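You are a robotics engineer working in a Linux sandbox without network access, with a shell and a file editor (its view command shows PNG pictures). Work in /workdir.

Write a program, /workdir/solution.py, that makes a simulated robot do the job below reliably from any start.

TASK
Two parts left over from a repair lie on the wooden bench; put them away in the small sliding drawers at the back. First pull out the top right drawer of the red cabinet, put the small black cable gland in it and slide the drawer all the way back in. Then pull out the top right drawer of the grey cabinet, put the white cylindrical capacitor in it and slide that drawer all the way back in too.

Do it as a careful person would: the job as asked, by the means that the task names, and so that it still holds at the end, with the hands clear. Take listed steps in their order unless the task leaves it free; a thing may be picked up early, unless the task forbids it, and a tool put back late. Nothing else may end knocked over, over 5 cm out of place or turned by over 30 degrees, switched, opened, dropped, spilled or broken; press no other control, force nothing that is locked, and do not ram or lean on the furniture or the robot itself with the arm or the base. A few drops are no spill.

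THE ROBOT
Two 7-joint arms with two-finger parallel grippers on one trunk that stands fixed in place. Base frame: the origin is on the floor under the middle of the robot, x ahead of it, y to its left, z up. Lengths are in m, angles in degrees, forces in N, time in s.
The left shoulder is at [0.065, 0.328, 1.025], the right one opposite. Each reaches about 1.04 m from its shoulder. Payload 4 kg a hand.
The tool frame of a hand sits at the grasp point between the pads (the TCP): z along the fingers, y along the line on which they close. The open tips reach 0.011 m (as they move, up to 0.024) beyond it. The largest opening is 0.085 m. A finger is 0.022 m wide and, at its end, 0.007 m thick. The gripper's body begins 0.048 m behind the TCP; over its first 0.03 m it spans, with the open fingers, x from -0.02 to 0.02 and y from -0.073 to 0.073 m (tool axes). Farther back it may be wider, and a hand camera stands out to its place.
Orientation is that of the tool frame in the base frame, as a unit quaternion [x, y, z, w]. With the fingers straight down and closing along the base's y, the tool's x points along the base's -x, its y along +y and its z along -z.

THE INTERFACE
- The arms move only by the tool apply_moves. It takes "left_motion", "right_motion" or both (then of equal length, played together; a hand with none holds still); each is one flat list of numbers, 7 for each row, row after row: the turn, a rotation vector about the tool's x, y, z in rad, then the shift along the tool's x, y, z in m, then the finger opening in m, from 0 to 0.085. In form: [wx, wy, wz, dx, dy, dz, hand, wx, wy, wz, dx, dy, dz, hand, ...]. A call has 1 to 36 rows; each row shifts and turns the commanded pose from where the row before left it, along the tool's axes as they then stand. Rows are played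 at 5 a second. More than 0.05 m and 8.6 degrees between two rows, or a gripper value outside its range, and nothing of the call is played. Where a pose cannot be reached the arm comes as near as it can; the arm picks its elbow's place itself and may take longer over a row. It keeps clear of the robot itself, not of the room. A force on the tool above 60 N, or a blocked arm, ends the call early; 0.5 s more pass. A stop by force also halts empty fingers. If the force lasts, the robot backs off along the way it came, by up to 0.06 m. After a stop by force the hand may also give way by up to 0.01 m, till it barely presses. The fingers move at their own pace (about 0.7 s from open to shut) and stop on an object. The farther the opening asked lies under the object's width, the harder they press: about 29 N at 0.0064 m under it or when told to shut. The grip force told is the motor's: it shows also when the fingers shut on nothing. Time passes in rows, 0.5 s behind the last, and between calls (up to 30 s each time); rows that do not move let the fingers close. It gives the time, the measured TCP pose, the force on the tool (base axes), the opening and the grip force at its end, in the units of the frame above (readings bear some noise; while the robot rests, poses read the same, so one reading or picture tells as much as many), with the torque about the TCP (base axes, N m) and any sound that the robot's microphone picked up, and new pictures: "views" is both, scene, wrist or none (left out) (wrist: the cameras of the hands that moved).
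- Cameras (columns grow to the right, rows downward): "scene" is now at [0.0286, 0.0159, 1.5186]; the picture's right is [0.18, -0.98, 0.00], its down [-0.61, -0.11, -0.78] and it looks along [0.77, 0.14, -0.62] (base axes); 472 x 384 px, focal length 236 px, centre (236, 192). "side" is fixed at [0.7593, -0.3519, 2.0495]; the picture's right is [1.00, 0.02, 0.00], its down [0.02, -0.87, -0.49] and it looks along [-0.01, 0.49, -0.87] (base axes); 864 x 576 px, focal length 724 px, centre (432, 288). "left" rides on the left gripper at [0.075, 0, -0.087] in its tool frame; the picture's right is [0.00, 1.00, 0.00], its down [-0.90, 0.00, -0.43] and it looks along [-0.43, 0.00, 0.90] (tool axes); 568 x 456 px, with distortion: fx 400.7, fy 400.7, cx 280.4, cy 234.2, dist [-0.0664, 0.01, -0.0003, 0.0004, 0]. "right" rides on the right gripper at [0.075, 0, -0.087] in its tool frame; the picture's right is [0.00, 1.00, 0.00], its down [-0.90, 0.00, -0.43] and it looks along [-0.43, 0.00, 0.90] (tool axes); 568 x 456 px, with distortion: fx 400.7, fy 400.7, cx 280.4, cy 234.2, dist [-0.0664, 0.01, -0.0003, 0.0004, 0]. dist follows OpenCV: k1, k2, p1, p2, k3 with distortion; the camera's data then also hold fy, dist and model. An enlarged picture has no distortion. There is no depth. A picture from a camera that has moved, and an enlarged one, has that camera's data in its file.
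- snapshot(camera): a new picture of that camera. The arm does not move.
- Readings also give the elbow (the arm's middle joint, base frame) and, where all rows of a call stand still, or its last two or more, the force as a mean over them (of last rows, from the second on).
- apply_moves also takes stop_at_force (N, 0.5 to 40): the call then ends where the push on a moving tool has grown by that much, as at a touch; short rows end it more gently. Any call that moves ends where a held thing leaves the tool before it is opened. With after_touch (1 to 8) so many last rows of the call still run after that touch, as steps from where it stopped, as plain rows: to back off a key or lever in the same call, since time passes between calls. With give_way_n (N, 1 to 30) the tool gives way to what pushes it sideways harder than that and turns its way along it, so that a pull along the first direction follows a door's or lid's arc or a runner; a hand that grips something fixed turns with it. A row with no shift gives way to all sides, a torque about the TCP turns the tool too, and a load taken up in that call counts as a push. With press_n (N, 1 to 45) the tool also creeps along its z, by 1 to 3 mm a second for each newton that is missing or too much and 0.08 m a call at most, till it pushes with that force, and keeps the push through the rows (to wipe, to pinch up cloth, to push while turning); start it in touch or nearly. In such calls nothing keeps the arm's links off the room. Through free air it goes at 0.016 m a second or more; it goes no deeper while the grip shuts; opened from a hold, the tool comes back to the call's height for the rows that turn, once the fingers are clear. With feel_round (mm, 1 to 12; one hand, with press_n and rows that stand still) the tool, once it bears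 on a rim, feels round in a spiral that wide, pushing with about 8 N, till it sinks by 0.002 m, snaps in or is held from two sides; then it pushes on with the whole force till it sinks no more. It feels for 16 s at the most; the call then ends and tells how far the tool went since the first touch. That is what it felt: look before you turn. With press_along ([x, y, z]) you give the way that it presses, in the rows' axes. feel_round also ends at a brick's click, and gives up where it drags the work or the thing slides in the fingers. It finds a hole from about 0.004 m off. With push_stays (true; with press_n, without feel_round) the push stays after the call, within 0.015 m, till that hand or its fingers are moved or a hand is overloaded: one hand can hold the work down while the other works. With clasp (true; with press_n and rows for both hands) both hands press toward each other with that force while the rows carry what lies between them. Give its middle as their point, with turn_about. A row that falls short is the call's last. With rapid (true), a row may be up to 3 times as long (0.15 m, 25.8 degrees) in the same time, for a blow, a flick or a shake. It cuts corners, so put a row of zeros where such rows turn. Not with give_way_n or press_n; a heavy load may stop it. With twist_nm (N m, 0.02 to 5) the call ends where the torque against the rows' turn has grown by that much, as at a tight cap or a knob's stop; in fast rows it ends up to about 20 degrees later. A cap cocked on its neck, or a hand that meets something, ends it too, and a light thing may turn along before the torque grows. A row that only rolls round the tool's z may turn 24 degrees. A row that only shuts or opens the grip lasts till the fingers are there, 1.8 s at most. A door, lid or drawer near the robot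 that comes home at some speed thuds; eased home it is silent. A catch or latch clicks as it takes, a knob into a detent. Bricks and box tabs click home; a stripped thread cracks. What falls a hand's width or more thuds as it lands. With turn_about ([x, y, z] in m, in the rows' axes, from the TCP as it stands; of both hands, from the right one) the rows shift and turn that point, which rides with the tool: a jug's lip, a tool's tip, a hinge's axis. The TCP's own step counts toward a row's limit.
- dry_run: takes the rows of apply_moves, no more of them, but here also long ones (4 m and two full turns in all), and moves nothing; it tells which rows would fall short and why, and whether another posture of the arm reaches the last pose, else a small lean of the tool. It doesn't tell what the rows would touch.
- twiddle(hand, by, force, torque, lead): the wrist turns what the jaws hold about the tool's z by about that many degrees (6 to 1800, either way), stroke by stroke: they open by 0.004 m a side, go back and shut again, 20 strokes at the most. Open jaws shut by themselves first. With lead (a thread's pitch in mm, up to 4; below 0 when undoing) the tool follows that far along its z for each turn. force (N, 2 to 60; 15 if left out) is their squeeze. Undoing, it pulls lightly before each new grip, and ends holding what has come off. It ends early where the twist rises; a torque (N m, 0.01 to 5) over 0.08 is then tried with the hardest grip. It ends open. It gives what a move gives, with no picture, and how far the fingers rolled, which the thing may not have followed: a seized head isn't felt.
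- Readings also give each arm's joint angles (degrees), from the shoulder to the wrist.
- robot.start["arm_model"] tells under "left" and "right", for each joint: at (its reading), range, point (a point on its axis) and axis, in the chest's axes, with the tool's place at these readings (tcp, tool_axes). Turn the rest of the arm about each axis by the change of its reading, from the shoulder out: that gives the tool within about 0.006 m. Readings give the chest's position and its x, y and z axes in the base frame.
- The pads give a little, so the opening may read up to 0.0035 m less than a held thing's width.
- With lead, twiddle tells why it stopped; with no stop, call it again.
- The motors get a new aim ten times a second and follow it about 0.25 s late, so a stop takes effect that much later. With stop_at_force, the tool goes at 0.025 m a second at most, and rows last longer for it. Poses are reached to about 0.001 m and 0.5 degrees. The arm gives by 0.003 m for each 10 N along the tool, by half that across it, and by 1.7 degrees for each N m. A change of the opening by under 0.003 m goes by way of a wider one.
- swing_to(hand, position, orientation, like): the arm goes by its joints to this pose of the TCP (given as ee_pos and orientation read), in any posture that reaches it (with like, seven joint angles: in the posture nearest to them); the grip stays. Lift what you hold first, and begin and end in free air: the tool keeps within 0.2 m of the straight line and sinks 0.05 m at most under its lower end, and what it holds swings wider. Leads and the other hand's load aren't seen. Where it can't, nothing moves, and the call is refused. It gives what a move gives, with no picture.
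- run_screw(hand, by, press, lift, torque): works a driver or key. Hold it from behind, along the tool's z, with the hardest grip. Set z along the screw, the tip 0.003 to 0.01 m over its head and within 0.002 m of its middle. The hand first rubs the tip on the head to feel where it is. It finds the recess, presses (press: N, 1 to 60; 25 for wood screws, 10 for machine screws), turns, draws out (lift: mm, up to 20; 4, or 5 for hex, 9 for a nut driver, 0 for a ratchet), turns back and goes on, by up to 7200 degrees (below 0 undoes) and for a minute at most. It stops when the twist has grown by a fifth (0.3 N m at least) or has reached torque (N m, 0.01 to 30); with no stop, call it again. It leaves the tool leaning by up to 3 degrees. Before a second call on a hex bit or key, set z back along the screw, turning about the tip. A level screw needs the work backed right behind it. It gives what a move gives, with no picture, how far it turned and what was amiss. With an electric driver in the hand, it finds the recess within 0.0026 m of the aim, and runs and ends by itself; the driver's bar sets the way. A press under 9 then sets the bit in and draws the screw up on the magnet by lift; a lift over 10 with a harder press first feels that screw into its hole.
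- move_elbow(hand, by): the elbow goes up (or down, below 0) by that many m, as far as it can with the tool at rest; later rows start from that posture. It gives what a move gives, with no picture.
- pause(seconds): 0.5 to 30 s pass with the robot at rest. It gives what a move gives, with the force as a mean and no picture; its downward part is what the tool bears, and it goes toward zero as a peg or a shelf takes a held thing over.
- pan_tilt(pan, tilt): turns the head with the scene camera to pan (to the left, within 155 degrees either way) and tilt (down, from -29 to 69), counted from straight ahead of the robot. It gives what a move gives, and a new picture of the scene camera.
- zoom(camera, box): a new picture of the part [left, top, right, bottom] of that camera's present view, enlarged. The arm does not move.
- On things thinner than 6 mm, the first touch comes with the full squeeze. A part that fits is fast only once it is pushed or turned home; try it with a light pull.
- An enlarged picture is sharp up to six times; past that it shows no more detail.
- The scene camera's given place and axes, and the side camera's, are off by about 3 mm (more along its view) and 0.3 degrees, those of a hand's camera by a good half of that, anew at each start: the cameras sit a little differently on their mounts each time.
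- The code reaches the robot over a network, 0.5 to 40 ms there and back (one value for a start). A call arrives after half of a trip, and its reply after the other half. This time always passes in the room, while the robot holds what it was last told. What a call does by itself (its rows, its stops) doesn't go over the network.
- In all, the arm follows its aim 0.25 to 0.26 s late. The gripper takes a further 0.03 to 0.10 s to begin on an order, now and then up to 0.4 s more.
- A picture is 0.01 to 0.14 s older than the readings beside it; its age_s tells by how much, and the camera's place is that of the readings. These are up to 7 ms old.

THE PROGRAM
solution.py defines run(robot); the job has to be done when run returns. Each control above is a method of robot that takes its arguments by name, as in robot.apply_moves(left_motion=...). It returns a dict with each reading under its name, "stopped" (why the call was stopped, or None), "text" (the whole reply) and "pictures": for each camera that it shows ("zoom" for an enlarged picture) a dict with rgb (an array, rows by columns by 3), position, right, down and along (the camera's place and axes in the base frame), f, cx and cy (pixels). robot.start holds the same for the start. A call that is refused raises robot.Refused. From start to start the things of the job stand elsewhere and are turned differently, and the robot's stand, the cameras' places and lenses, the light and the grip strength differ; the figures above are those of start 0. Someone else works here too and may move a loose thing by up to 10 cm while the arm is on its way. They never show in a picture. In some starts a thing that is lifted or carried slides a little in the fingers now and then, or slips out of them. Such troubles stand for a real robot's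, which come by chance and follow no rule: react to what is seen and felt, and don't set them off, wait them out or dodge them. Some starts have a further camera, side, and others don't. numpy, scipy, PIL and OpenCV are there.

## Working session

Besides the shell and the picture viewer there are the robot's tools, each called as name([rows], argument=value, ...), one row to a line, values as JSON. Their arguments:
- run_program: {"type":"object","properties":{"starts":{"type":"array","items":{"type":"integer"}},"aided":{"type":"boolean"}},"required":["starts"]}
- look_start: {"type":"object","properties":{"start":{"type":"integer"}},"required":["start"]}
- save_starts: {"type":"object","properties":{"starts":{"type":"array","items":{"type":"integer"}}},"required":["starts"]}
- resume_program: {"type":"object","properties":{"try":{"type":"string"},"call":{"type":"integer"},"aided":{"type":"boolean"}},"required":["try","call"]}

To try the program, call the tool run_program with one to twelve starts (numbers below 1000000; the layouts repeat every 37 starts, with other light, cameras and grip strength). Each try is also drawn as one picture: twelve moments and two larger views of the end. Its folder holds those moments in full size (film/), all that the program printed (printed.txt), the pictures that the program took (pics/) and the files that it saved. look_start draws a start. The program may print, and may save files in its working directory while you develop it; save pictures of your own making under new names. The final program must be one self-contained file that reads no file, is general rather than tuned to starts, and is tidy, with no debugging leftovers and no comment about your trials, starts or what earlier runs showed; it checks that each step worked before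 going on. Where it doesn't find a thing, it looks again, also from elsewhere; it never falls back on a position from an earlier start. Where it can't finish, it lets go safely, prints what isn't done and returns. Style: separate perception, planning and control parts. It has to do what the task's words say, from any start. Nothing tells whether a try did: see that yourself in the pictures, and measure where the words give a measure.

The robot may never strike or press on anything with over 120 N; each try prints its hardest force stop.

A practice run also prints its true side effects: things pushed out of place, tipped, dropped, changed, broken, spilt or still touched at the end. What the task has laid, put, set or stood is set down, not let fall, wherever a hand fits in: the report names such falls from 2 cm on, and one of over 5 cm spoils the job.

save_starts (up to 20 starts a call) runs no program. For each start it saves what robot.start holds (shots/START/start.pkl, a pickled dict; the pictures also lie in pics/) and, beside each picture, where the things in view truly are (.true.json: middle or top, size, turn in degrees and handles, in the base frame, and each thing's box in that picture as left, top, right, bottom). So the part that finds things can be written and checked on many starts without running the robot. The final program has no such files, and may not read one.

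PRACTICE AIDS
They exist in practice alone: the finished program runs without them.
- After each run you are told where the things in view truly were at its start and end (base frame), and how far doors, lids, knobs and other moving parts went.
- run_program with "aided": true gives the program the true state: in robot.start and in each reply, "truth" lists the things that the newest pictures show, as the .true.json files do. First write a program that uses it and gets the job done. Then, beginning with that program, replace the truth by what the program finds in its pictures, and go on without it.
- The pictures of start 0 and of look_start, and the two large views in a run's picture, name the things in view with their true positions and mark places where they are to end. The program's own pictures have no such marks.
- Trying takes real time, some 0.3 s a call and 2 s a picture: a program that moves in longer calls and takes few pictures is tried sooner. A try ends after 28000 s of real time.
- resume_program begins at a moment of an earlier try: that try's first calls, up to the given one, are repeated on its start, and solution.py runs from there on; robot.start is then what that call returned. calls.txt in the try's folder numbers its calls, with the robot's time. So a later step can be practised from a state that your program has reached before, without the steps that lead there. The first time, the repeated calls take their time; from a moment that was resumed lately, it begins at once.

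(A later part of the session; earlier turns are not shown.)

```bash
cd /workdir/dev; cat 3_control.py
```

```text
# ======================================================================================
# Control
# ======================================================================================

TOUCH_FORCE = 3.5
CLEAR_OPENING = 0.078       # the fingers are clear of a tab, and of the camera's view
TAB_OPENING = 0.064         # the fingers straddle the tab and bear on the drawer's front alone
PARKING_AZIMUTHS = (100, 122)
CLOSE_LOOK, WIDE_LOOK = 0.26, 0.42      # from a hand's camera to what it looks at


class Refusal(Trouble):
    """The robot turned a call down, and nothing moved."""


class DeadEnd(Trouble):
    """Trying again will not help."""


def keep_trying(times, step, *arguments):
    for tries_left in reversed(range(times)):
        try:
            return step(*arguments)
        except Trouble as trouble:
            if not tries_left or isinstance(trouble, DeadEnd):
                raise
            print("Trying again: %s." % trouble)


class Body:
    """The robot's controls, with the latest readings and the poses the hands were last sent to."""

    def __init__(self, robot):
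        self.robot = robot
        self.readings = dict(robot.start)
        self.aims = {side: self.pose(side) for side in SIDES}
        self.openings = {side: FULL_OPENING for side in SIDES}

    def call(self, control, **arguments):
        try:
            reply = getattr(self.robot, control)(**arguments)
        except self.robot.Refused as refusal:
            raise Refusal("%s was refused: %s" % (control, refusal)) from None
        self.readings.update({name: value for name, value in reply.items() if value is not None})
        return reply

    def pose(self, side):
        return (np.array(self.readings[side + "_ee_pos"], float),
                Rotation.from_quat(self.readings[side + "_orientation"]).as_matrix())

    def posture(self, side):
        return np.array(self.readings[side + "_joint angles"], float)

    def gap(self, side):
        return self.readings[side + "_finger_gap"]

    def look(self, camera):
        return Picture(self.call("snapshot", camera=camera)["pictures"][camera])

    def zoom(self, camera, box):
        return Picture(self.call("zoom", camera=camera, box=box)["pictures"]["zoom"])

    def turn_head(self, pan, tilt):
        reply = self.call("pan_tilt", pan=float(np.clip(pan, -150, 150)), tilt=float(np.clip(tilt, -25, 68)))
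        return Picture(reply["pictures"]["scene"])

    def play(self, side, rows, **options):
        """Plays rows of turns and shifts; returns why they were stopped, if they were."""
        motion = [float(value) for row in rows for value in (*row, self.openings[side])]
        return self.call("apply_moves", **{side + "_motion": motion}, **options)["stopped"]

    def grip(self, side, opening):
        self.openings[side] = float(np.clip(opening, 0, FULL_OPENING))
        self.play(side, np.zeros((5, 6)))
        return self.gap(side)

    def line(self, side, position, axes=None, step=0.02, guard=None):
        """Moves the TCP straight to a position. With guard, a push that great ends the move,
        and the answer tells whether it did."""
        start, start_axes = self.aims[side]
        axes = start_axes if axes is None else axes
        shift, turn = position - start, Rotation.from_matrix(start_axes.T @ axes).as_rotvec()
        count = int(np.clip(np.ceil(max(np.linalg.norm(shift) / step, np.linalg.norm(turn) / 0.1)), 1, 34))
        frames = start_axes @ Rotation.from_rotvec(np.outer(np.arange(count) / count, turn)).as_matrix()
        rows = [np.r_[turn, shift @ frame] / count for frame in frames]
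        if guard:
            stopped = self.play(side, rows, stop_at_force=guard)
        else:
            stopped = self.play(side, rows + [np.zeros(6)])
        reached = self.pose(side)[0]
        if not stopped and np.linalg.norm(reached - position) < 0.006:
            self.aims[side] = (np.array(position, float), axes)
            return False
        if guard and stopped and "as much as was asked" in stopped:
            share = np.clip((reached - start) @ shift / (shift @ shift), 0, 1)
            self.aims[side] = (start + share * shift, start_axes @ Rotation.from_rotvec(share * turn).as_matrix())
            return True
        self.aims[side] = self.pose(side)
        raise Trouble("the %s hand did not get there: %s" % (side, stopped or "it fell short"))

    def shift(self, side, by, **options):
        return self.line(side, self.aims[side][0] + by, **options)

    def swing(self, side, position, axes, posture):
        reply = self.call("swing_to", hand=side, position=position.tolist(), like=posture.tolist(),
                          orientation=Rotation.from_matrix(axes).as_quat().tolist())
        if reply["stopped"]:
            self.aims[side] = self.pose(side)
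            raise Trouble("the %s arm was stopped: %s" % (side, reply["stopped"]))
        self.aims[side] = (np.array(position, float), axes)


class Arms:
    """Takes the arms through the room on planned paths."""

    def __init__(self, body, planner):
        self.body, self.planner = body, planner
        self.parked = {}
        self.grasp = None           # of the part that a hand holds

    def update_planner(self):
        self.planner.postures = {side: self.body.posture(side) for side in SIDES}

    def take_hold(self, grasp):
        self.grasp = grasp
        self.planner.arms[grasp.side].carry(grasp.held)

    def ease_grip(self):
        """Opens the fingers a little; the hand then counts as empty."""
        side, self.grasp = self.grasp.side, None
        self.planner.arms[side].carry(None)
        self.body.grip(side, self.body.gap(side) + 0.008)

    def check_hold(self):
        grasp = self.grasp
        if grasp and not grasp.fits(self.body.gap(grasp.side)):
            self.ease_grip()
            raise Trouble("the %s slipped out of the fingers" % grasp.held.part.name)

    def let_go(self):
        self.check_hold()
        self.ease_grip()

    def swing(self, side, start, end, pose=None):
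        """Swings from one posture to another. A swing that is refused is made in halves."""
        pose = pose or [values[0] for values in self.planner.arms[side].chain(end[None])[2:]]
        try:
            self.body.swing(side, *pose, end)
        except Refusal:
            if np.abs(end - start).max() > 8:
                self.swing(side, start, (start + end) / 2)
                self.swing(side, (start + end) / 2, end, pose)
            elif self.body.line(side, *pose, step=0.01, guard=10):
                raise Trouble("something is in the way of the %s hand" % side) from None
        finally:
            self.check_hold()

    def travel(self, side, poses, part=None):
        """Takes the hand to the first of these poses, in a posture that suits them all."""
        self.update_planner()
        option = self.planner.posture_for(side, poses, part)
        if option is None:
            raise Trouble("the %s hand cannot get to its place" % side)
        corners = self.planner.path(side, option[1], part)
        stops = np.vstack([corners[0]] + [np.linspace(a, b, int(np.abs(b - a).max() / 40) + 2)[1:]
                                          for a, b in zip(corners, corners[1:])])
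        self.parked.pop(side, None)
        for start, end in zip(stops[:-2], stops[1:]):
            self.swing(side, start, end)
        self.swing(side, stops[-2], stops[-1], poses[0])
        self.update_planner()

    def park(self, sides=SIDES, aside=PARKING_AZIMUTHS[0]):
        for side in sides:
            if self.parked.get(side) != aside:
                self.travel(side, [self.planner.parking(side, aside)])
                self.parked[side] = aside

    def go(self, side, poses, part=None):
        """Travels with the other arm out of the way."""
        self.park([other for other in SIDES if other != side and other not in self.parked])
        self.travel(side, poses, part)


class Drawer:
    """The top right drawer of a cabinet, and the way a hand works it.

    Its frame lies on the cabinet's front, in the middle of the drawer's floor.
    """

    IN_CABINET = np.array([0, -1.5 * COLUMN_PITCH, TOP_DRAWER_FLOOR])

    def __init__(self, colour, cabinet, arms, eyes):
        self.colour, self.arms, self.eyes = colour, arms, eyes
        self.body, self.room = arms.body, arms.planner.room
        self.frame = cabinet.moved(self.IN_CABINET)
        self.side = None
        self.empty = None           # a picture of it from the station, kept while it is right out

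    @property
    def is_open(self):
        return self.colour in self.room.open_drawers

    @property
    def is_right_out(self):
        return self.empty is not None

    def at_tab(self, distance, opening):
        """The TCP's place when the fingers' foremost corners are this far before the shut drawer."""
        tilt = np.radians(TAB_TILT)
        ahead = tip_reach(opening) * np.sin(tilt) + FINGER_HALF_WIDTH * np.cos(tilt)
        return self.frame.place((FRONT_RECESS - ahead - distance, 0, TAB_HEIGHT - 0.001))

    def fingers_out(self, opening):
        """How far the fingers are from where they bear on the shut drawer."""
        return (self.at_tab(0, opening) - self.body.pose(self.side)[0]) @ self.frame.axes[0]

    def go_to_station(self):
        poses = drawer_poses(self.frame)
        position, axes = self.body.aims[self.side]
        turn = np.degrees(Rotation.from_matrix(axes.T @ poses[0][1]).magnitude())
        if np.linalg.norm(position - poses[0][0]) < 0.16 and turn < 35 and self.frame.local(position)[2] > 0:
            self.body.line(self.side, *poses[0])
        else:
            self.arms.go(self.side, poses)

    def withdraw(self):
        """Lets go of the tab and takes the hand back to the station."""
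        self.body.grip(self.side, CLEAR_OPENING)
        self.body.shift(self.side, -0.03 * self.frame.axes[0], step=0.008)
        self.go_to_station()

    def pinch_tab(self):
        if abs(self.body.grip(self.side, TAB_WIDTH - 0.012) - TAB_WIDTH) > 0.004:
            raise Trouble("the fingers missed the tab of the %s cabinet's drawer" % self.colour)

    def feel_for_tab(self):
        """Corrects the frame by touch: across by pinching the tab, and in depth on the drawer's front."""
        body, side = self.body, self.side
        inward, across, _ = self.frame.axes
        body.line(side, self.at_tab(0.045, TAB_WIDTH), tool_axes(self.frame.yaw, TAB_TILT))
        if body.line(side, self.at_tab(0.007, TAB_WIDTH), step=0.005, guard=TOUCH_FORCE):
            body.shift(side, -0.007 * inward)
        self.pinch_tab()
        for _ in range(2):
            body.shift(side, across * ((body.pose(side)[0] - body.aims[side][0]) @ across))
        self.frame = self.frame.moved((0, self.frame.local(body.pose(side)[0])[1], 0))
        body.grip(side, TAB_OPENING)
        if not body.line(side, self.at_tab(-0.012, TAB_OPENING), step=0.002, guard=TOUCH_FORCE):
            raise Trouble("the front of the %s cabinet's drawer is not where it was seen" % self.colour)
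        self.frame = self.frame.moved((-self.fingers_out(TAB_OPENING), 0, 0))

    def pull(self):
        """Pulls the drawer out to its stop, from where the fingers bear on its front."""
        body, side = self.body, self.side
        body.line(side, self.at_tab(self.fingers_out(TAB_OPENING) + 0.003, TAB_WIDTH))
        self.pinch_tab()
        self.room.open_drawers[self.colour] = self.frame
        body.line(side, self.at_tab(DRAWER_TRAVEL - 0.009, TAB_WIDTH), step=0.005, guard=25)
        body.line(side, self.at_tab(DRAWER_TRAVEL + 0.009, TAB_WIDTH), step=0.002, guard=6)
        if abs(body.gap(side) - TAB_WIDTH) > 0.004 or self.fingers_out(TAB_WIDTH) < DRAWER_TRAVEL - 0.004:
            raise Trouble("the %s cabinet's drawer did not come right out" % self.colour)

    def open(self):
        if self.is_open:
            self.shut()
        self.arms.update_planner()
        self.side = self.side or self.arms.planner.hand_for(self.frame)
        self.go_to_station()
        self.body.grip(self.side, CLEAR_OPENING)
        cabinet = self.eyes.check_cabinet(self.side, self.frame.moved(-self.IN_CABINET))
        self.frame = cabinet.moved(self.IN_CABINET)
        try:
            self.feel_for_tab()
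            self.pull()
        finally:
            self.withdraw()
        self.empty = self.body.look(self.side)

    def shows(self, part):
        """Whether the part is seen in the open drawer."""
        self.go_to_station()
        self.body.grip(self.side, CLEAR_OPENING)
        area = new_area_in_drawer(self.empty, self.body.look(self.side), self.frame)
        return area > 0.9 * part.radius * part.length

    def shut(self):
        """Eases the drawer home. Where it sticks, it is pulled out again."""
        body, side = self.body, self.side
        self.go_to_station()
        self.empty = None
        body.grip(side, TAB_OPENING + 0.004)
        try:
            body.line(side, self.at_tab(DRAWER_TRAVEL + 0.035, TAB_OPENING))
            body.line(side, self.at_tab(0.012, TAB_OPENING), step=0.005, guard=10)
            body.grip(side, TAB_OPENING)
            body.line(side, self.at_tab(-0.008, TAB_OPENING), step=0.002, guard=5)
            left_open = self.fingers_out(TAB_OPENING)
            if left_open > 0.0025:
                self.pull()
                raise Trouble("the %s cabinet's drawer stuck %.0f mm from shut" % (self.colour, 1000 * left_open))
            if left_open < -0.004:
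                raise Trouble("the fingers missed the %s cabinet's drawer" % self.colour)
            del self.room.open_drawers[self.colour]
        finally:
            self.withdraw()


class Job:
    def __init__(self, robot):
        self.body = Body(robot)
        self.room = Room(level=min(self.body.pose(side)[0][2] for side in SIDES) + 0.02)
        self.planner = Planner(robot.start, self.room)
        self.arms = Arms(self.body, self.planner)
        self.eyes = Eyes(self.body)
        self.first_view = Picture(robot.start["pictures"]["scene"]), self.planner.arm_balls()
        self.parkings = cycle(PARKING_AZIMUTHS)
        self.on_bench = [GLAND, CAPACITOR]

    # ---- looking about

    def find_drawers(self):
        self.arms.park(aside=next(self.parkings))
        red = self.eyes.find_red_cabinet()
        cabinets = {"red": red, "grey": self.eyes.find_grey_cabinet(red)}
        self.room.row = red
        self.room.set_front(red)
        with suppress(Trouble):
            self.map_bench(*self.first_view)
        return {colour: Drawer(colour, cabinet, self.arms, self.eyes) for colour, cabinet in cabinets.items()}

    def map_bench(self, picture, arm_balls):
        bounds = BenchView(picture, self.room.row).heights(arm_balls, self.room.part_balls())
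        self.room.narrow_down(*bounds, [arm.shoulder for arm in self.planner.arms.values()])

    def face_bench(self):
        """The head's view of the bench, with the places of the arms in it."""
        self.arms.update_planner()
        return self.eyes.face(self.room.row.place((-0.3, 0.05, 0))), self.planner.arm_balls()

    def survey(self, aside=PARKING_AZIMUTHS[0]):
        """Maps the bench with the arms out of the view. Returns the leads to each part, the best first."""
        self.arms.park(aside=aside)
        wide, arm_balls = self.face_bench()
        views = list(self.eyes.scan_bench(wide, self.room.row, self.planner.reachable_places()))
        leads = {part: leads_to(part, views) for part in self.on_bench}
        self.room.parts = {part: found[0] for part, found in leads.items() if found and convincing(found[0])}
        self.map_bench(wide, arm_balls)
        return leads

    def look_at(self, point, distance):
        """Two views of a point by a hand's camera, or none if no hand gets there."""
        self.arms.update_planner()
        viewpoints = self.planner.viewpoints(point, distance)
        if viewpoints is None:
            return []
        (side, poses), views = viewpoints, []
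        self.arms.go(side, poses)
        self.body.grip(side, FULL_OPENING)
        for pose in poses:
            self.body.line(side, *pose)
            views.append(self.eyes.from_hand(side, self.room.front))
        return views

    def follow_up(self, part, leads):
        """Takes a close look at the best of these leads. Tells whether one of them is the part."""
        self.room.parts.pop(part, None)
        for lead in distinct(leads)[:3]:
            views = self.look_at(lead.centre, CLOSE_LOOK)
            found = views and best_first(find_part(views, part, lead if convincing(lead) else None))
            if found:
                self.room.parts[part] = found[0]
                return True
        return False

    def search_for(self, part, drawer):
        """Looks for a part with the head; then again with the drawer shut, and all over the bench with the hands."""
        if self.follow_up(part, self.survey()[part]):
            return
        if drawer.is_open:
            drawer.shut()
        if self.follow_up(part, self.survey(PARKING_AZIMUTHS[1])[part]):
            return
        for point in self.planner.search_points():
            with suppress(Trouble):
                if self.follow_up(part, leads_to(part, self.look_at(point, WIDE_LOOK))):
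                    return
        raise DeadEnd("the %s is nowhere in sight" % part.name)

    # ---- handling a part

    def hover_over(self, part, grasps_for):
        """Brings a hand over the part and looks again. Returns the grasp for what it sees."""
        for _ in range(4):
            self.arms.update_planner()
            expected = self.room.parts[part]
            options = grasps_for(expected)
            if not options:
                raise Trouble("no hand can get at the %s" % part.name)
            grasp = options[0][1]
            self.arms.go(grasp.side, grasp.poses(), part)
            self.body.grip(grasp.side, CLEAR_OPENING)
            found = find_part([self.eyes.from_hand(grasp.side, self.room.front)], part, expected)
            if not found:
                raise Trouble("the %s is no longer where it was seen" % part.name)
            self.room.parts[part] = best_first(found, expected.stance)[0]
            grasp = adjusted(grasp, expected, self.room.parts[part])
            if grasp:
                return grasp
        raise Trouble("the %s does not stay where it is seen" % part.name)

    def pick(self, part, grasps_for):
        try:
            grasp = self.hover_over(part, grasps_for)
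        finally:
            del self.room.parts[part]
        body, side, (hover, spot) = self.body, grasp.side, (position for position, _ in grasp.poses())
        try:
            body.grip(side, grasp.opening)
            body.line(side, grasp.short_by(0.06), grasp.axes, step=0.01)
            if body.line(side, spot, step=0.005, guard=TOUCH_FORCE):
                body.shift(side, grasp.short_by(0.003) - spot)
            if np.linalg.norm(body.aims[side][0] - spot) > 0.009:
                raise Trouble("something is in the way of the fingers beside the %s" % part.name)
            if not grasp.fits(body.grip(side, 0)):
                body.grip(side, grasp.opening)
                raise Trouble("the fingers missed the %s" % part.name)
            self.arms.take_hold(replace(grasp, position=body.aims[side][0]))
        finally:
            body.line(side, hover, step=0.01)
        self.arms.check_hold()

    def lower(self, side, spot):
        """Lowers the held part till it or the hand touches, which has to be near this spot."""
        if not self.body.line(side, spot + 0.015 * UP, step=0.005, guard=TOUCH_FORCE):
            self.body.line(side, spot - 0.014 * UP, step=0.002, guard=TOUCH_FORCE)
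        if self.body.aims[side][0][2] > spot[2] + 0.022:
            raise Trouble("something is in the way under the %s hand" % side)

    def set_down(self, spots):
        """Sets the held part down on the first of these spots on the bench that suits the arm."""
        self.arms.update_planner()
        ways = self.planner.ways_to_set_down(self.arms.grasp, spots)
        if not ways:
            raise Trouble("there is no place to set the part down")
        way = ways[0][1]
        hover, spot = (position for position, _ in way.poses())
        self.arms.go(way.side, way.poses(), way.held.part)
        try:
            self.lower(way.side, spot)
            self.arms.let_go()
            self.room.parts[way.held.part] = way.part_in_room
            self.body.grip(way.side, way.opening)
        finally:
            self.body.line(way.side, hover, step=0.01)

    def put_in(self, drawer):
        """Lowers the held part into the open drawer, and lets go."""
        body, grasp = self.body, self.arms.grasp
        side = grasp.side
        self.arms.update_planner()
        option = self.planner.best_release(grasp.held, self.planner.placing_costs(side, drawer.frame))
        if option is None:
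            raise Trouble("the %s is held badly for the drawer" % grasp.held.part.name)
        poses = option[1].poses(drawer.frame)
        above, spot = (position for position, _ in poses)
        self.arms.go(side, poses)
        try:
            self.lower(side, spot)
            body.shift(side, np.clip(spot[2] - body.aims[side][0][2], 0.002, 0.005) * UP)
            self.arms.let_go()
        finally:
            body.line(side, above, step=0.008)

    def put_back(self):
        """Sets down what a hand still holds, near where it was taken up."""
        with suppress(Trouble):
            self.arms.check_hold()
        grasp = self.arms.grasp
        if grasp:
            self.set_down([grasp.part_in_room.centre])

    def fetch(self, part, drawer):
        """Moves a part that is hard to get at to a free spot. If the drawer is in the way, it is shut meanwhile."""
        spots = self.planner.handy_spots(drawer.frame)
        grasps_for = partial(self.planner.grasps_for_moving, spots=spots)
        if drawer.is_open and not grasps_for(self.room.parts[part]):
            drawer.shut()
        self.pick(part, grasps_for)
        self.set_down(spots)
        if not drawer.is_right_out:
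            drawer.open()

    def load(self, part, drawer):
        """Gets the part into the drawer, from wherever it is now."""
        self.put_back()
        if part not in self.room.parts:
            if drawer.is_right_out and drawer.shows(part):
                return
            self.search_for(part, drawer)
        grasps_for = partial(self.planner.grasps_for_drawer, drawer=drawer.frame, preferred=drawer.side)
        if not (drawer.is_right_out and grasps_for(self.room.parts[part])):
            self.fetch(part, drawer)
        self.pick(part, grasps_for)
        self.put_in(drawer)
        if not drawer.shows(part):
            raise Trouble("the %s is not seen in the drawer" % part.name)

    # ---- the whole job

    def put_away(self, part, drawer):
        leads = keep_trying(2, self.survey)[part]
        if leads and not (convincing(leads[0]) and leads[0].stance == STANDING):
            with suppress(Trouble):
                self.follow_up(part, leads)
        try:
            keep_trying(3, drawer.open)
            self.room.set_front(drawer.frame.moved(-TOP_DRAWER_FLOOR * UP))
            with suppress(Trouble):
                self.map_bench(*self.face_bench())
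            keep_trying(12, self.load, part, drawer)
            self.on_bench.remove(part)
        finally:
            keep_trying(2, self.put_back)
            if drawer.is_open:
                keep_trying(3, drawer.shut)

    def carry_out(self):
        """Does the job. Returns what is not done."""
        tasks = {GLAND: "red", CAPACITOR: "grey"}
        not_done = []
        try:
            for side in SIDES:
                self.body.shift(side, 0.09 * UP, step=0.01)
            drawers = keep_trying(3, self.find_drawers)
        except Trouble as trouble:
            return ["nothing is put away: %s" % trouble]
        for part, colour in tasks.items():
            try:
                self.put_away(part, drawers[colour])
            except Trouble as trouble:
                not_done.append("putting the %s away in the %s cabinet: %s" % (part.name, colour, trouble))
        with suppress(Trouble):
            self.arms.park()
        return not_done


def run(robot):
    not_done = Job(robot).carry_out()
    for what in not_done:
        print("Not done: %s." % what)
    if not not_done:
        print("Both parts are put away, and both drawers are shut.")
```

View /workdir/runs/024_start82/film.png

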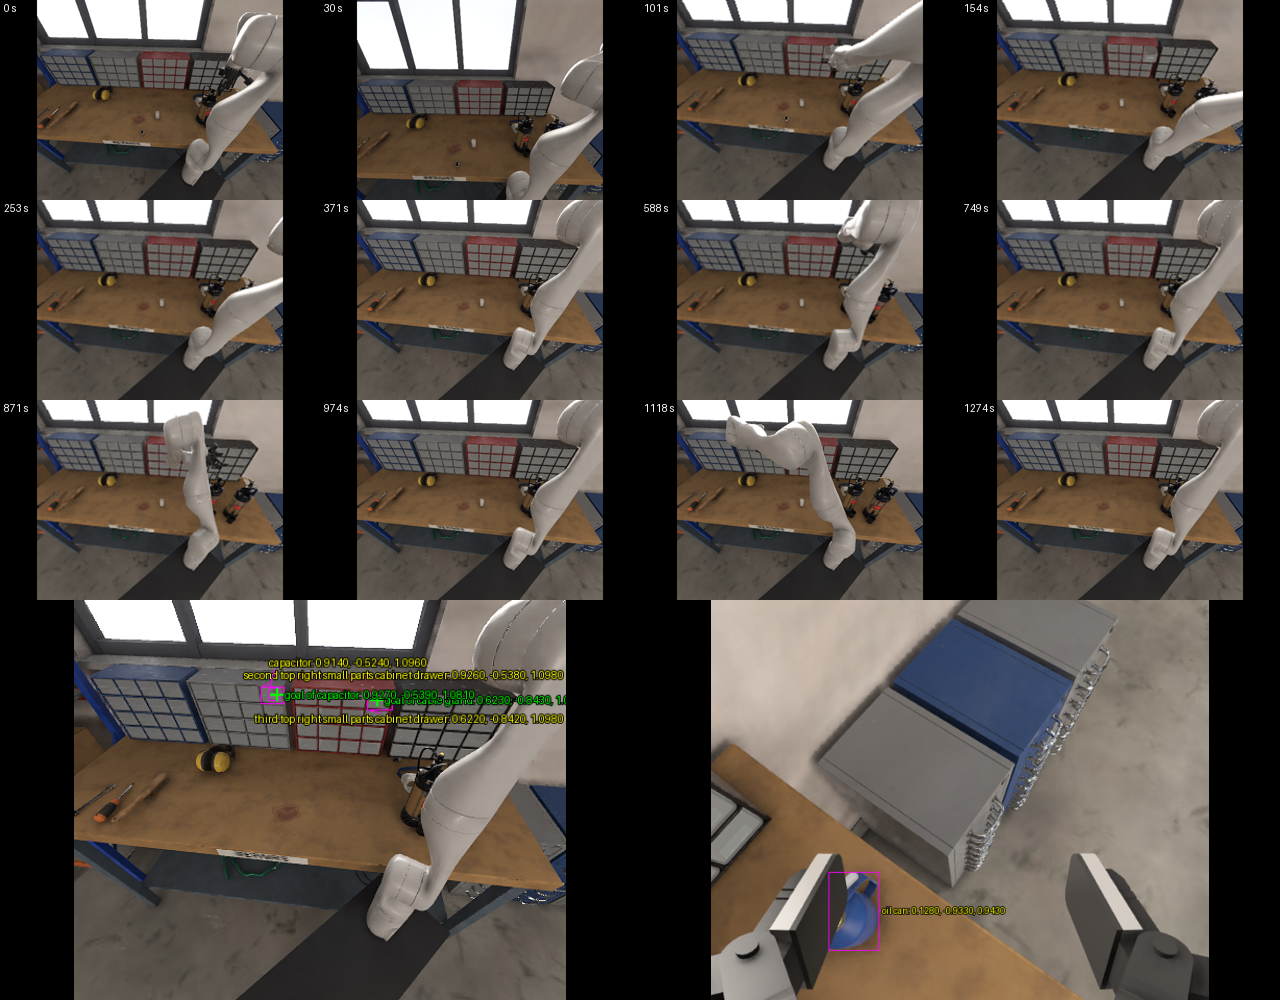

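```bash
cd /workdir/dev; sed -n 335,382p 2_plan.py; echo ------; cat t19.py; echo ------; cat trace.py; echo -----; cat drop.py; echo ----; cat sheet.py; ls ../runs/024_start82/pics | wc -l;  ls ../runs/024_start82/pics | head -80 | tr '\n' ' '
```

```text
    def reachable_places(self):
        """Places all over the bench that a hand may get to."""
        places = self.room.cells()[BENCH_X > -0.6][::3, ::3].reshape(-1, 3)
        reach = np.min([np.linalg.norm(places - arm.shoulder, axis=1) for arm in self.arms.values()], 0)
        return places[reach < 0.95]

    def search_points(self):
        """Points all over the bench, from its middle outward."""
        return self.room.row.place([(x, y, 0) for y in (0.1, -0.12, 0.32, -0.34, 0.54) for x in (-0.4, -0.16)])

    def viewpoints(self, point, distance):
        """A hand and two poses from which its camera sees a point, at a slant and steeply; or None."""
        options, sight = [], distance * CAMERA_SIGHT
        for side, azimuth, steep in product(SIDES, range(-180, 180, 20), (35, 45, 55)):
            frames = [tool_axes(azimuth, tilt) for tilt in (steep, 45 + steep // 2)]
            poses = [(point - axes @ (HAND_CAMERA + sight), axes) for axes in frames]
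            sights = np.array([point - np.outer(np.linspace(0.15, 1, 12), axes @ sight) for axes in frames])
            option = self.posture_for(side, poses) and self.posture_for(side, poses[::-1])
            if option:
                hidden = min(self.room.to_furniture(sights).min(), self.room.to_things(sights).min()) < 0.005
                options.append((option[0] + steep / 20 + 5 * hidden, side, poses[::-1]))
        return min(options, key=lambda option: option[0])[1:] if options else None

    def hand_for(self, drawer):
        """The hand that works this drawer best."""
        options = {side: self.posture_for(side, drawer_poses(drawer)) for side in SIDES}
        options = {side: option[0] + 10 * np.linalg.norm(drawer.origin - self.arms[side].shoulder)
                   for side, option in options.items() if option}
        if not options:
            raise Trouble("neither hand reaches the drawer")
        return min(options, key=options.get)

    @staticmethod
    def grasp_options(side, seen):
        """The plain grasps of a part, in groups that hold it alike."""
        groups = [range(-180, 180, 15)]
        if seen.stance == LYING:
            groups = [[azimuth_of(seen.axis) + turn] for turn in (0, 180)]
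        return [[grasp_at(side, seen, azimuth, tilt, hold) for azimuth in group]
                for group, tilt, hold in product(groups, PICK_TILTS, seen.holds)]

    def awkward_grasps(self, side, seen):
        """Costs and grasps for a part with little room round it. The closing fingers may turn a lying part."""
        holds = {LYING: [seen.part.middle], STANDING: [*seen.holds, 0.010], UPSIDE_DOWN: seen.holds}[seen.stance]
        for turn, tilt, hold, short in product(range(0, 360, 15), (15, 35, 55), holds, (0, 0.006)):
            grasp = grasp_at(side, seen, self.room.front.yaw + turn, tilt, hold, short)
            across = abs(grasp.held.axis[1])
            yield 1 + 4 * across - 2.5 * across ** 2 + holds.index(hold) + 150 * short, replace(grasp, slanted=True)
------
# share of dropped poses that can be inspected and grasped
from ds import *
import pickle,time
from multiprocessing import Pool
exec(open('2_plan.py').read())
def setup(i):
    s=pickle.load(open(f'../shots/{i}/start.pkl','rb')); C=cabs(i)
    D={k:c.moved((0,-1.5*COLUMN_PITCH,TOP_DRAWER_FLOOR)) for k,c in C.items()}
    room=Room(0.85); room.row=C['red']; room.set_front(C['red']); P=Planner(s,room)
    X,Y=np.meshgrid(BENCH_X,BENCH_Y,indexing='ij'); H=np.zeros(X.shape)
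    for x,y in ((-.37,-.2945),(-.402,-.4375)): H[(np.abs(X-x)<.08)&(np.abs(Y-y)<.06)]=.29
    H[(np.abs(X+.17)<.09)&(np.abs(Y-.42)<.08)]=.09
    room.narrow_down(H,H,[])
    for side in SIDES: P.postures[side]=P.posture_for(side,[P.parking(side,100)])[1]
    return D,room,P
def one(k):
    rnd=np.random.default_rng(k); i=[0,4,13,17,22,8][k%6]; D,room,P=setup(i)
    part,col=((GLAND,'red'),(CAPACITOR,'grey'))[(k//6)%2]; d=D[col]
    az=rnd.uniform(0,360); x=-rnd.choice([0,0,.02,.05,.1,.2]); y=rnd.uniform(-.15,.2)
    seen=part.lying_at(room.row.place((0,y+(-.1 if part is GLAND else .1),0)),az)
    x-=room.row.local(seen.outline())[:,0].max(); seen=replace(seen,foot=seen.foot+x*room.row.axes[0])
    out=[]
    for op in (True,False):
        room.open_drawers={col:d} if op else {}; room.parts={}
        v=P.viewpoints(seen.centre); v='%.0f'%np.degrees(np.arccos(-v[1][1][1][2,2])) if v else '--'
        room.parts={part:seen}
        a=op and P.grasps_for_drawer(seen,d,'left'); b=a or P.grasps_for_moving(seen,P.handy_spots(d))
        out.append(v+(' direct' if a else ' move t%d y%.1f'%(b[0][1].tilt,b[0][1].held.axis[1]) if b else ' NONE'))
        if b: break
    return i,part.name,'gap %.2f'%-room.row.local(seen.outline())[:,0].max(),d.local(seen.centre)[:2].round(2),round((az-d.yaw)%360),out
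if __name__=='__main__':
    R=Pool(2).map(one,range(int(sys.argv[1])))
    for r in sorted(R,key=lambda r:(r[1],r[2])): print(*r)
------


# ---- development trace
import sys, pickle
np.set_printoptions(precision=4, suppress=True, linewidth=200)
_call = Body.call
_print = print
TRUTH = {}
def log(*a):
    with open('trace.txt', 'a') as f: _print(*a, file=f)
def print(*a):
    _print(*a); log('!!', *a)
def _traced(self, control, **a):
    who = [f.f_code.co_name for f in (sys._getframe(i) for i in range(1, 7)) if f.f_code.co_name not in ('play', 'run', 'w', 'shift', '_traced')]
    self.n = getattr(self, 'n', 0) + 1
    for t in self.readings.get('truth', []): TRUTH[t['name']] = t
    try:
        r = _call(self, control, **a)
    except Trouble as e:
        log(self.n, who, 'REFUSED', e, a); _print('refused', control); raise
    for t in r.get('truth') or []: TRUTH[t['name']] = t
    side = a.get('hand') or ('left' if 'left_motion' in a else 'right' if 'right_motion' in a else None)
    if side:
        log(self.n, '%.0fs' % r['time_s'], '<'.join(who[:2]), side[0], self.pose(side)[0], 'F', r[side + '_ft_force'], 'gap', r[side + '_finger_gap'],
              'q', np.round(self.posture(side)).astype(int), ('like d%.0f' % np.abs(self.posture(side) - a['like']).max()) if 'like' in a else '',
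              ('TOUCH' if 'as much as was asked' in r['stopped'] else 'STOP ' + r['stopped']) if r['stopped'] else '', [l for l in r['text'].split('\n') if 'sound' in l or 'heard' in l] or '')
    else:
        log(self.n, '<'.join(who[:3]), control, a)
    return r
Body.call = _traced
def _show(v):
    if isinstance(v, Frame): return 'Frame %s yaw %.2f' % (v.origin, v.yaw)
    if isinstance(v, Sighting):
        t = TRUTH.get(v.part.name)
        return '%s mid %s %s match %.2f' % (v.part.name, v.along(v.part.length / 2), {1: 'standing', -1: 'upside-down', 0: 'lying %.0f' % azimuth_of(v.axis)}[v.stance], v.match) + (' TRUE %s tilt %s yaw %s' % (t['centre'], t.get('tilt'), t.get('yaw')) if t else '')
    if isinstance(v, Grasp): return 'Grasp %s az %.0f tilt %.0f %s' % (v.side, v.azimuth, v.tilt, v.position)
    if isinstance(v, dict): return '; '.join(_show(x) for x in v.values())
    if isinstance(v, (tuple, list)): return ' | '.join(_show(x) if i == 0 else _show(x).split(' TRUE')[0] for i, x in enumerate(v[:3]))
    return '%.5f' % v if isinstance(v, float) else str(v)
def _wrap(owner, name):
    f = owner[name] if isinstance(owner, dict) else getattr(owner, name)
    def w(*a, **k):
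        r = f(*a, **k)
        if r is not None: log('  >', name, _show(r))
        return r
    if isinstance(owner, dict): owner[name] = w
    else: setattr(owner, name, w)
for _n in ('find_red_cabinet', 'find_grey_cabinet', 'check_cabinet'): _wrap(Eyes, _n)
_wrap(CabinetView, 'frame_shade'); _wrap(Job, 'hover_over'); _wrap(globals(), 'best_first'); _wrap(globals(), 'new_area_in_drawer')
_nd = Room.narrow_down
def _narrow(self, least, greatest, shoulders):
    _nd(self, least, greatest, shoulders); self.k = getattr(self, 'k', 0) + 1
    cv2.imwrite('map%d.png' % self.k, (np.vstack([m[::-1, ::-1] for m in (least, greatest, self.heights)]) * 800).astype(np.uint8))
Room.narrow_down = _narrow
_ab = Planner.arm_balls
def _balls(self):
    r = _ab(self); self.k = getattr(self, 'k', 0) + 1; pickle.dump(r, open('balls%d.pkl' % self.k, 'wb')); return r
Planner.arm_balls = _balls
_lg = Arms.let_go
def _let_go(self):
    g = self.grasp
    if g and 'truth' in self.body.readings:
        self.body.look(g.side); t = TRUTH.get(g.held.part.name); p, a = self.body.pose(g.side)
        if t: log('  > held: true', 1000 * (np.array(t['centre']) - p) @ a, 'tilt', t.get('tilt'), 'planned', 1000 * g.held.along(g.held.part.length / 2), 'tilt %.0f' % np.degrees(np.arccos((a @ g.held.axis)[2])))
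    _lg(self)
Arms.let_go = _let_go
-----


# ---- development: lets each part fall once on its way
_put_in = Job.put_in
DROPPED = set()
def _dropping(self, drawer):
    g = self.arms.grasp; part = g.held.part
    if part not in DROPPED:
        DROPPED.add(part)
        rnd = np.random.default_rng(int(1e4 * abs(g.position.sum())))
        for _ in range(30):
            spot = drawer.frame.place((rnd.uniform(-0.2, -0.03), rnd.uniform(-0.05, 0.25) * (1 if part is GLAND else -1), rnd.uniform(-0.15, -0.05)))
            poses = [(spot, tool_axes(drawer.frame.yaw + rnd.uniform(-70, 70), rnd.uniform(35, 75)))]
            self.arms.update_planner()
            if self.planner.posture_for(g.side, poses): break
        self.arms.go(g.side, poses)
        self.body.grip(g.side, 0.06); self.body.grip(g.side, 0)
        self.arms.check_hold()
    _put_in(self, drawer)
Job.put_in = _dropping
----
import cv2, numpy as np, sys, os
def sheet(fs,out,cols=3,w=568,h=456):
    ims=[]
    for f in fs:
        im=cv2.imread(f) if isinstance(f,str) else f
        s=min(w/im.shape[1],h/im.shape[0]); im=cv2.resize(im,None,fx=s,fy=s,interpolation=cv2.INTER_AREA if s<1 else cv2.INTER_CUBIC)
        c=np.zeros((h,w,3),np.uint8); c[:im.shape[0],:im.shape[1]]=im[:h,:w]
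        if isinstance(f,str): cv2.putText(c,os.path.basename(f)[:-4],(3,14),0,.5,(0,255,0),1)
        ims.append(c)
    while len(ims)%cols: ims.append(np.zeros((h,w,3),np.uint8))
    cv2.imwrite(out,np.vstack([np.hstack(ims[i:i+cols]) for i in range(0,len(ims),cols)]))
if __name__=='__main__':
    a=sys.argv; sheet(a[5:],a[1],int(a[2]),int(a[3]),int(a[4]))
332
000_left.json 000_left.png 000_right.json 000_right.png 000_scene.json 000_scene.png 000_side.json 000_side.png 014_scene.json 014_scene.png 015_zoom.json 015_zoom.png 016_scene.json 016_scene.png 017_zoom.json 017_zoom.png 018_scene.json 018_scene.png 019_zoom.json 019_zoom.png 020_scene.json 020_scene.png 021_zoom.json 021_zoom.png 022_zoom.json 022_zoom.png 023_zoom.json 023_zoom.png 024_zoom.json 024_zoom.png 025_zoom.json 025_zoom.png 026_zoom.json 026_zoom.png 027_zoom.json 027_zoom.png 034_right.json 034_right.png 053_right.json 053_right.png 054_scene.json 054_scene.png 059_right.json 059_right.png 074_right.json 074_right.png 078_scene.json 078_scene.png 079_zoom.json 079_zoom.png 080_zoom.json 080_zoom.png 081_zoom.json 081_zoom.png 082_zoom.json 082_zoom.png 083_zoom.json 083_zoom.png 084_zoom.json 084_zoom.png 085_zoom.json 085_zoom.png 103_scene.json 103_scene.png 104_zoom.json 104_zoom.png 105_zoom.json 105_zoom.png 106_zoom.json 106_zoom.png 107_zoom.json 107_zoom.png 108_zoom.json 108_zoom.png 109_zoom.json 109_zoom.png 110_zoom.json 110_zoom.png 120_right.json 120_right.png 
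```

```bash
cd /workdir; cut -c1-150 runs/024_start82/calls.txt | sed -n 1,140p
```

```text
1 2.8 s apply_moves
2 5.5 s apply_moves
3 8.1 s swing_to
4 10.6 s swing_to
5 13.2 s swing_to
6 15.7 s swing_to
7 18.2 s swing_to
8 20.7 s swing_to
9 23.1 s swing_to
10 24.2 s pan_tilt
11 24.2 s zoom
12 30.0 s pan_tilt
13 30.0 s zoom
14 33.2 s pan_tilt
15 33.2 s zoom
16 36.9 s pan_tilt
17 37.0 s zoom
18 37.1 s zoom
19 37.3 s zoom
20 37.5 s zoom
21 37.6 s zoom
22 37.8 s zoom
23 38.0 s zoom
24 69.7 s swing_to
25 71.9 s swing_to
26 74.0 s swing_to
27 75.7 s apply_moves
28 75.7 s snapshot
29 79.0 s apply_moves
30 81.1 s apply_moves
31 83.0 s apply_moves
32 84.0 s apply_moves
33 84.9 s apply_moves
34 86.6 s apply_moves
35 88.4 s apply_moves
36 89.3 s apply_moves
37 91.1 s apply_moves
38 96.2 s apply_moves
39 98.2 s apply_moves
40 99.9 s apply_moves
41 101.5 s apply_moves
42 103.5 s apply_moves
43 103.5 s snapshot
44 104.5 s pan_tilt
45 114.5 s swing_to
46 116.7 s swing_to
47 118.2 s apply_moves
48 118.2 s snapshot
49 127.9 s apply_moves
50 129.0 s apply_moves
51 132.1 s apply_moves
52 134.1 s apply_moves
53 136.4 s apply_moves
54 139.0 s swing_to
55 140.9 s swing_to
56 142.7 s apply_moves
57 144.9 s swing_to
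58 146.9 s swing_to
59 149.0 s apply_moves
60 149.0 s snapshot
61 151.2 s swing_to
62 153.6 s swing_to
63 154.6 s pan_tilt
64 154.6 s zoom
65 154.8 s zoom
66 155.0 s zoom
67 155.2 s zoom
68 155.3 s zoom
69 155.5 s zoom
70 155.7 s zoom
71 187.8 s swing_to
72 190.1 s swing_to
73 191.8 s apply_moves
74 193.7 s apply_moves
75 200.3 s apply_moves
76 202.0 s apply_moves
77 204.1 s apply_moves
78 205.9 s apply_moves
79 207.4 s apply_moves
80 209.9 s apply_moves
81 211.6 s swing_to
82 213.8 s swing_to
83 216.1 s swing_to
84 218.2 s swing_to
85 219.2 s pan_tilt
86 219.3 s zoom
87 219.6 s zoom
88 219.8 s zoom
89 220.1 s zoom
90 220.3 s zoom
91 220.6 s zoom
92 220.8 s zoom
93 252.6 s swing_to
94 254.3 s swing_to
95 256.5 s swing_to
96 258.7 s swing_to
97 260.9 s swing_to
98 262.8 s swing_to
99 264.5 s apply_moves
100 265.4 s apply_moves
101 265.4 s snapshot
102 267.1 s apply_moves
103 267.1 s snapshot
104 286.0 s swing_to
105 288.6 s swing_to
106 291.1 s swing_to
107 293.0 s swing_to
108 294.7 s swing_to
109 295.7 s pan_tilt
110 295.8 s zoom
111 296.0 s zoom
112 296.2 s zoom
113 296.4 s zoom
114 296.6 s zoom
115 296.8 s zoom
116 297.0 s zoom
117 329.6 s swing_to
118 332.1 s swing_to
119 334.7 s swing_to
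120 337.2 s swing_to
121 338.7 s apply_moves
122 339.6 s apply_moves
123 339.7 s snapshot
124 341.3 s apply_moves
125 341.4 s snapshot
126 357.8 s swing_to
127 360.2 s swing_to
128 363.2 s swing_to
129 365.4 s swing_to
130 367.7 s swing_to
131 369.9 s swing_to
132 370.9 s pan_tilt
133 370.9 s zoom
134 371.2 s zoom
135 371.4 s zoom
136 371.6 s zoom
137 371.8 s zoom
138 372.0 s zoom
139 372.2 s zoom
140 404.1 s swing_to
```

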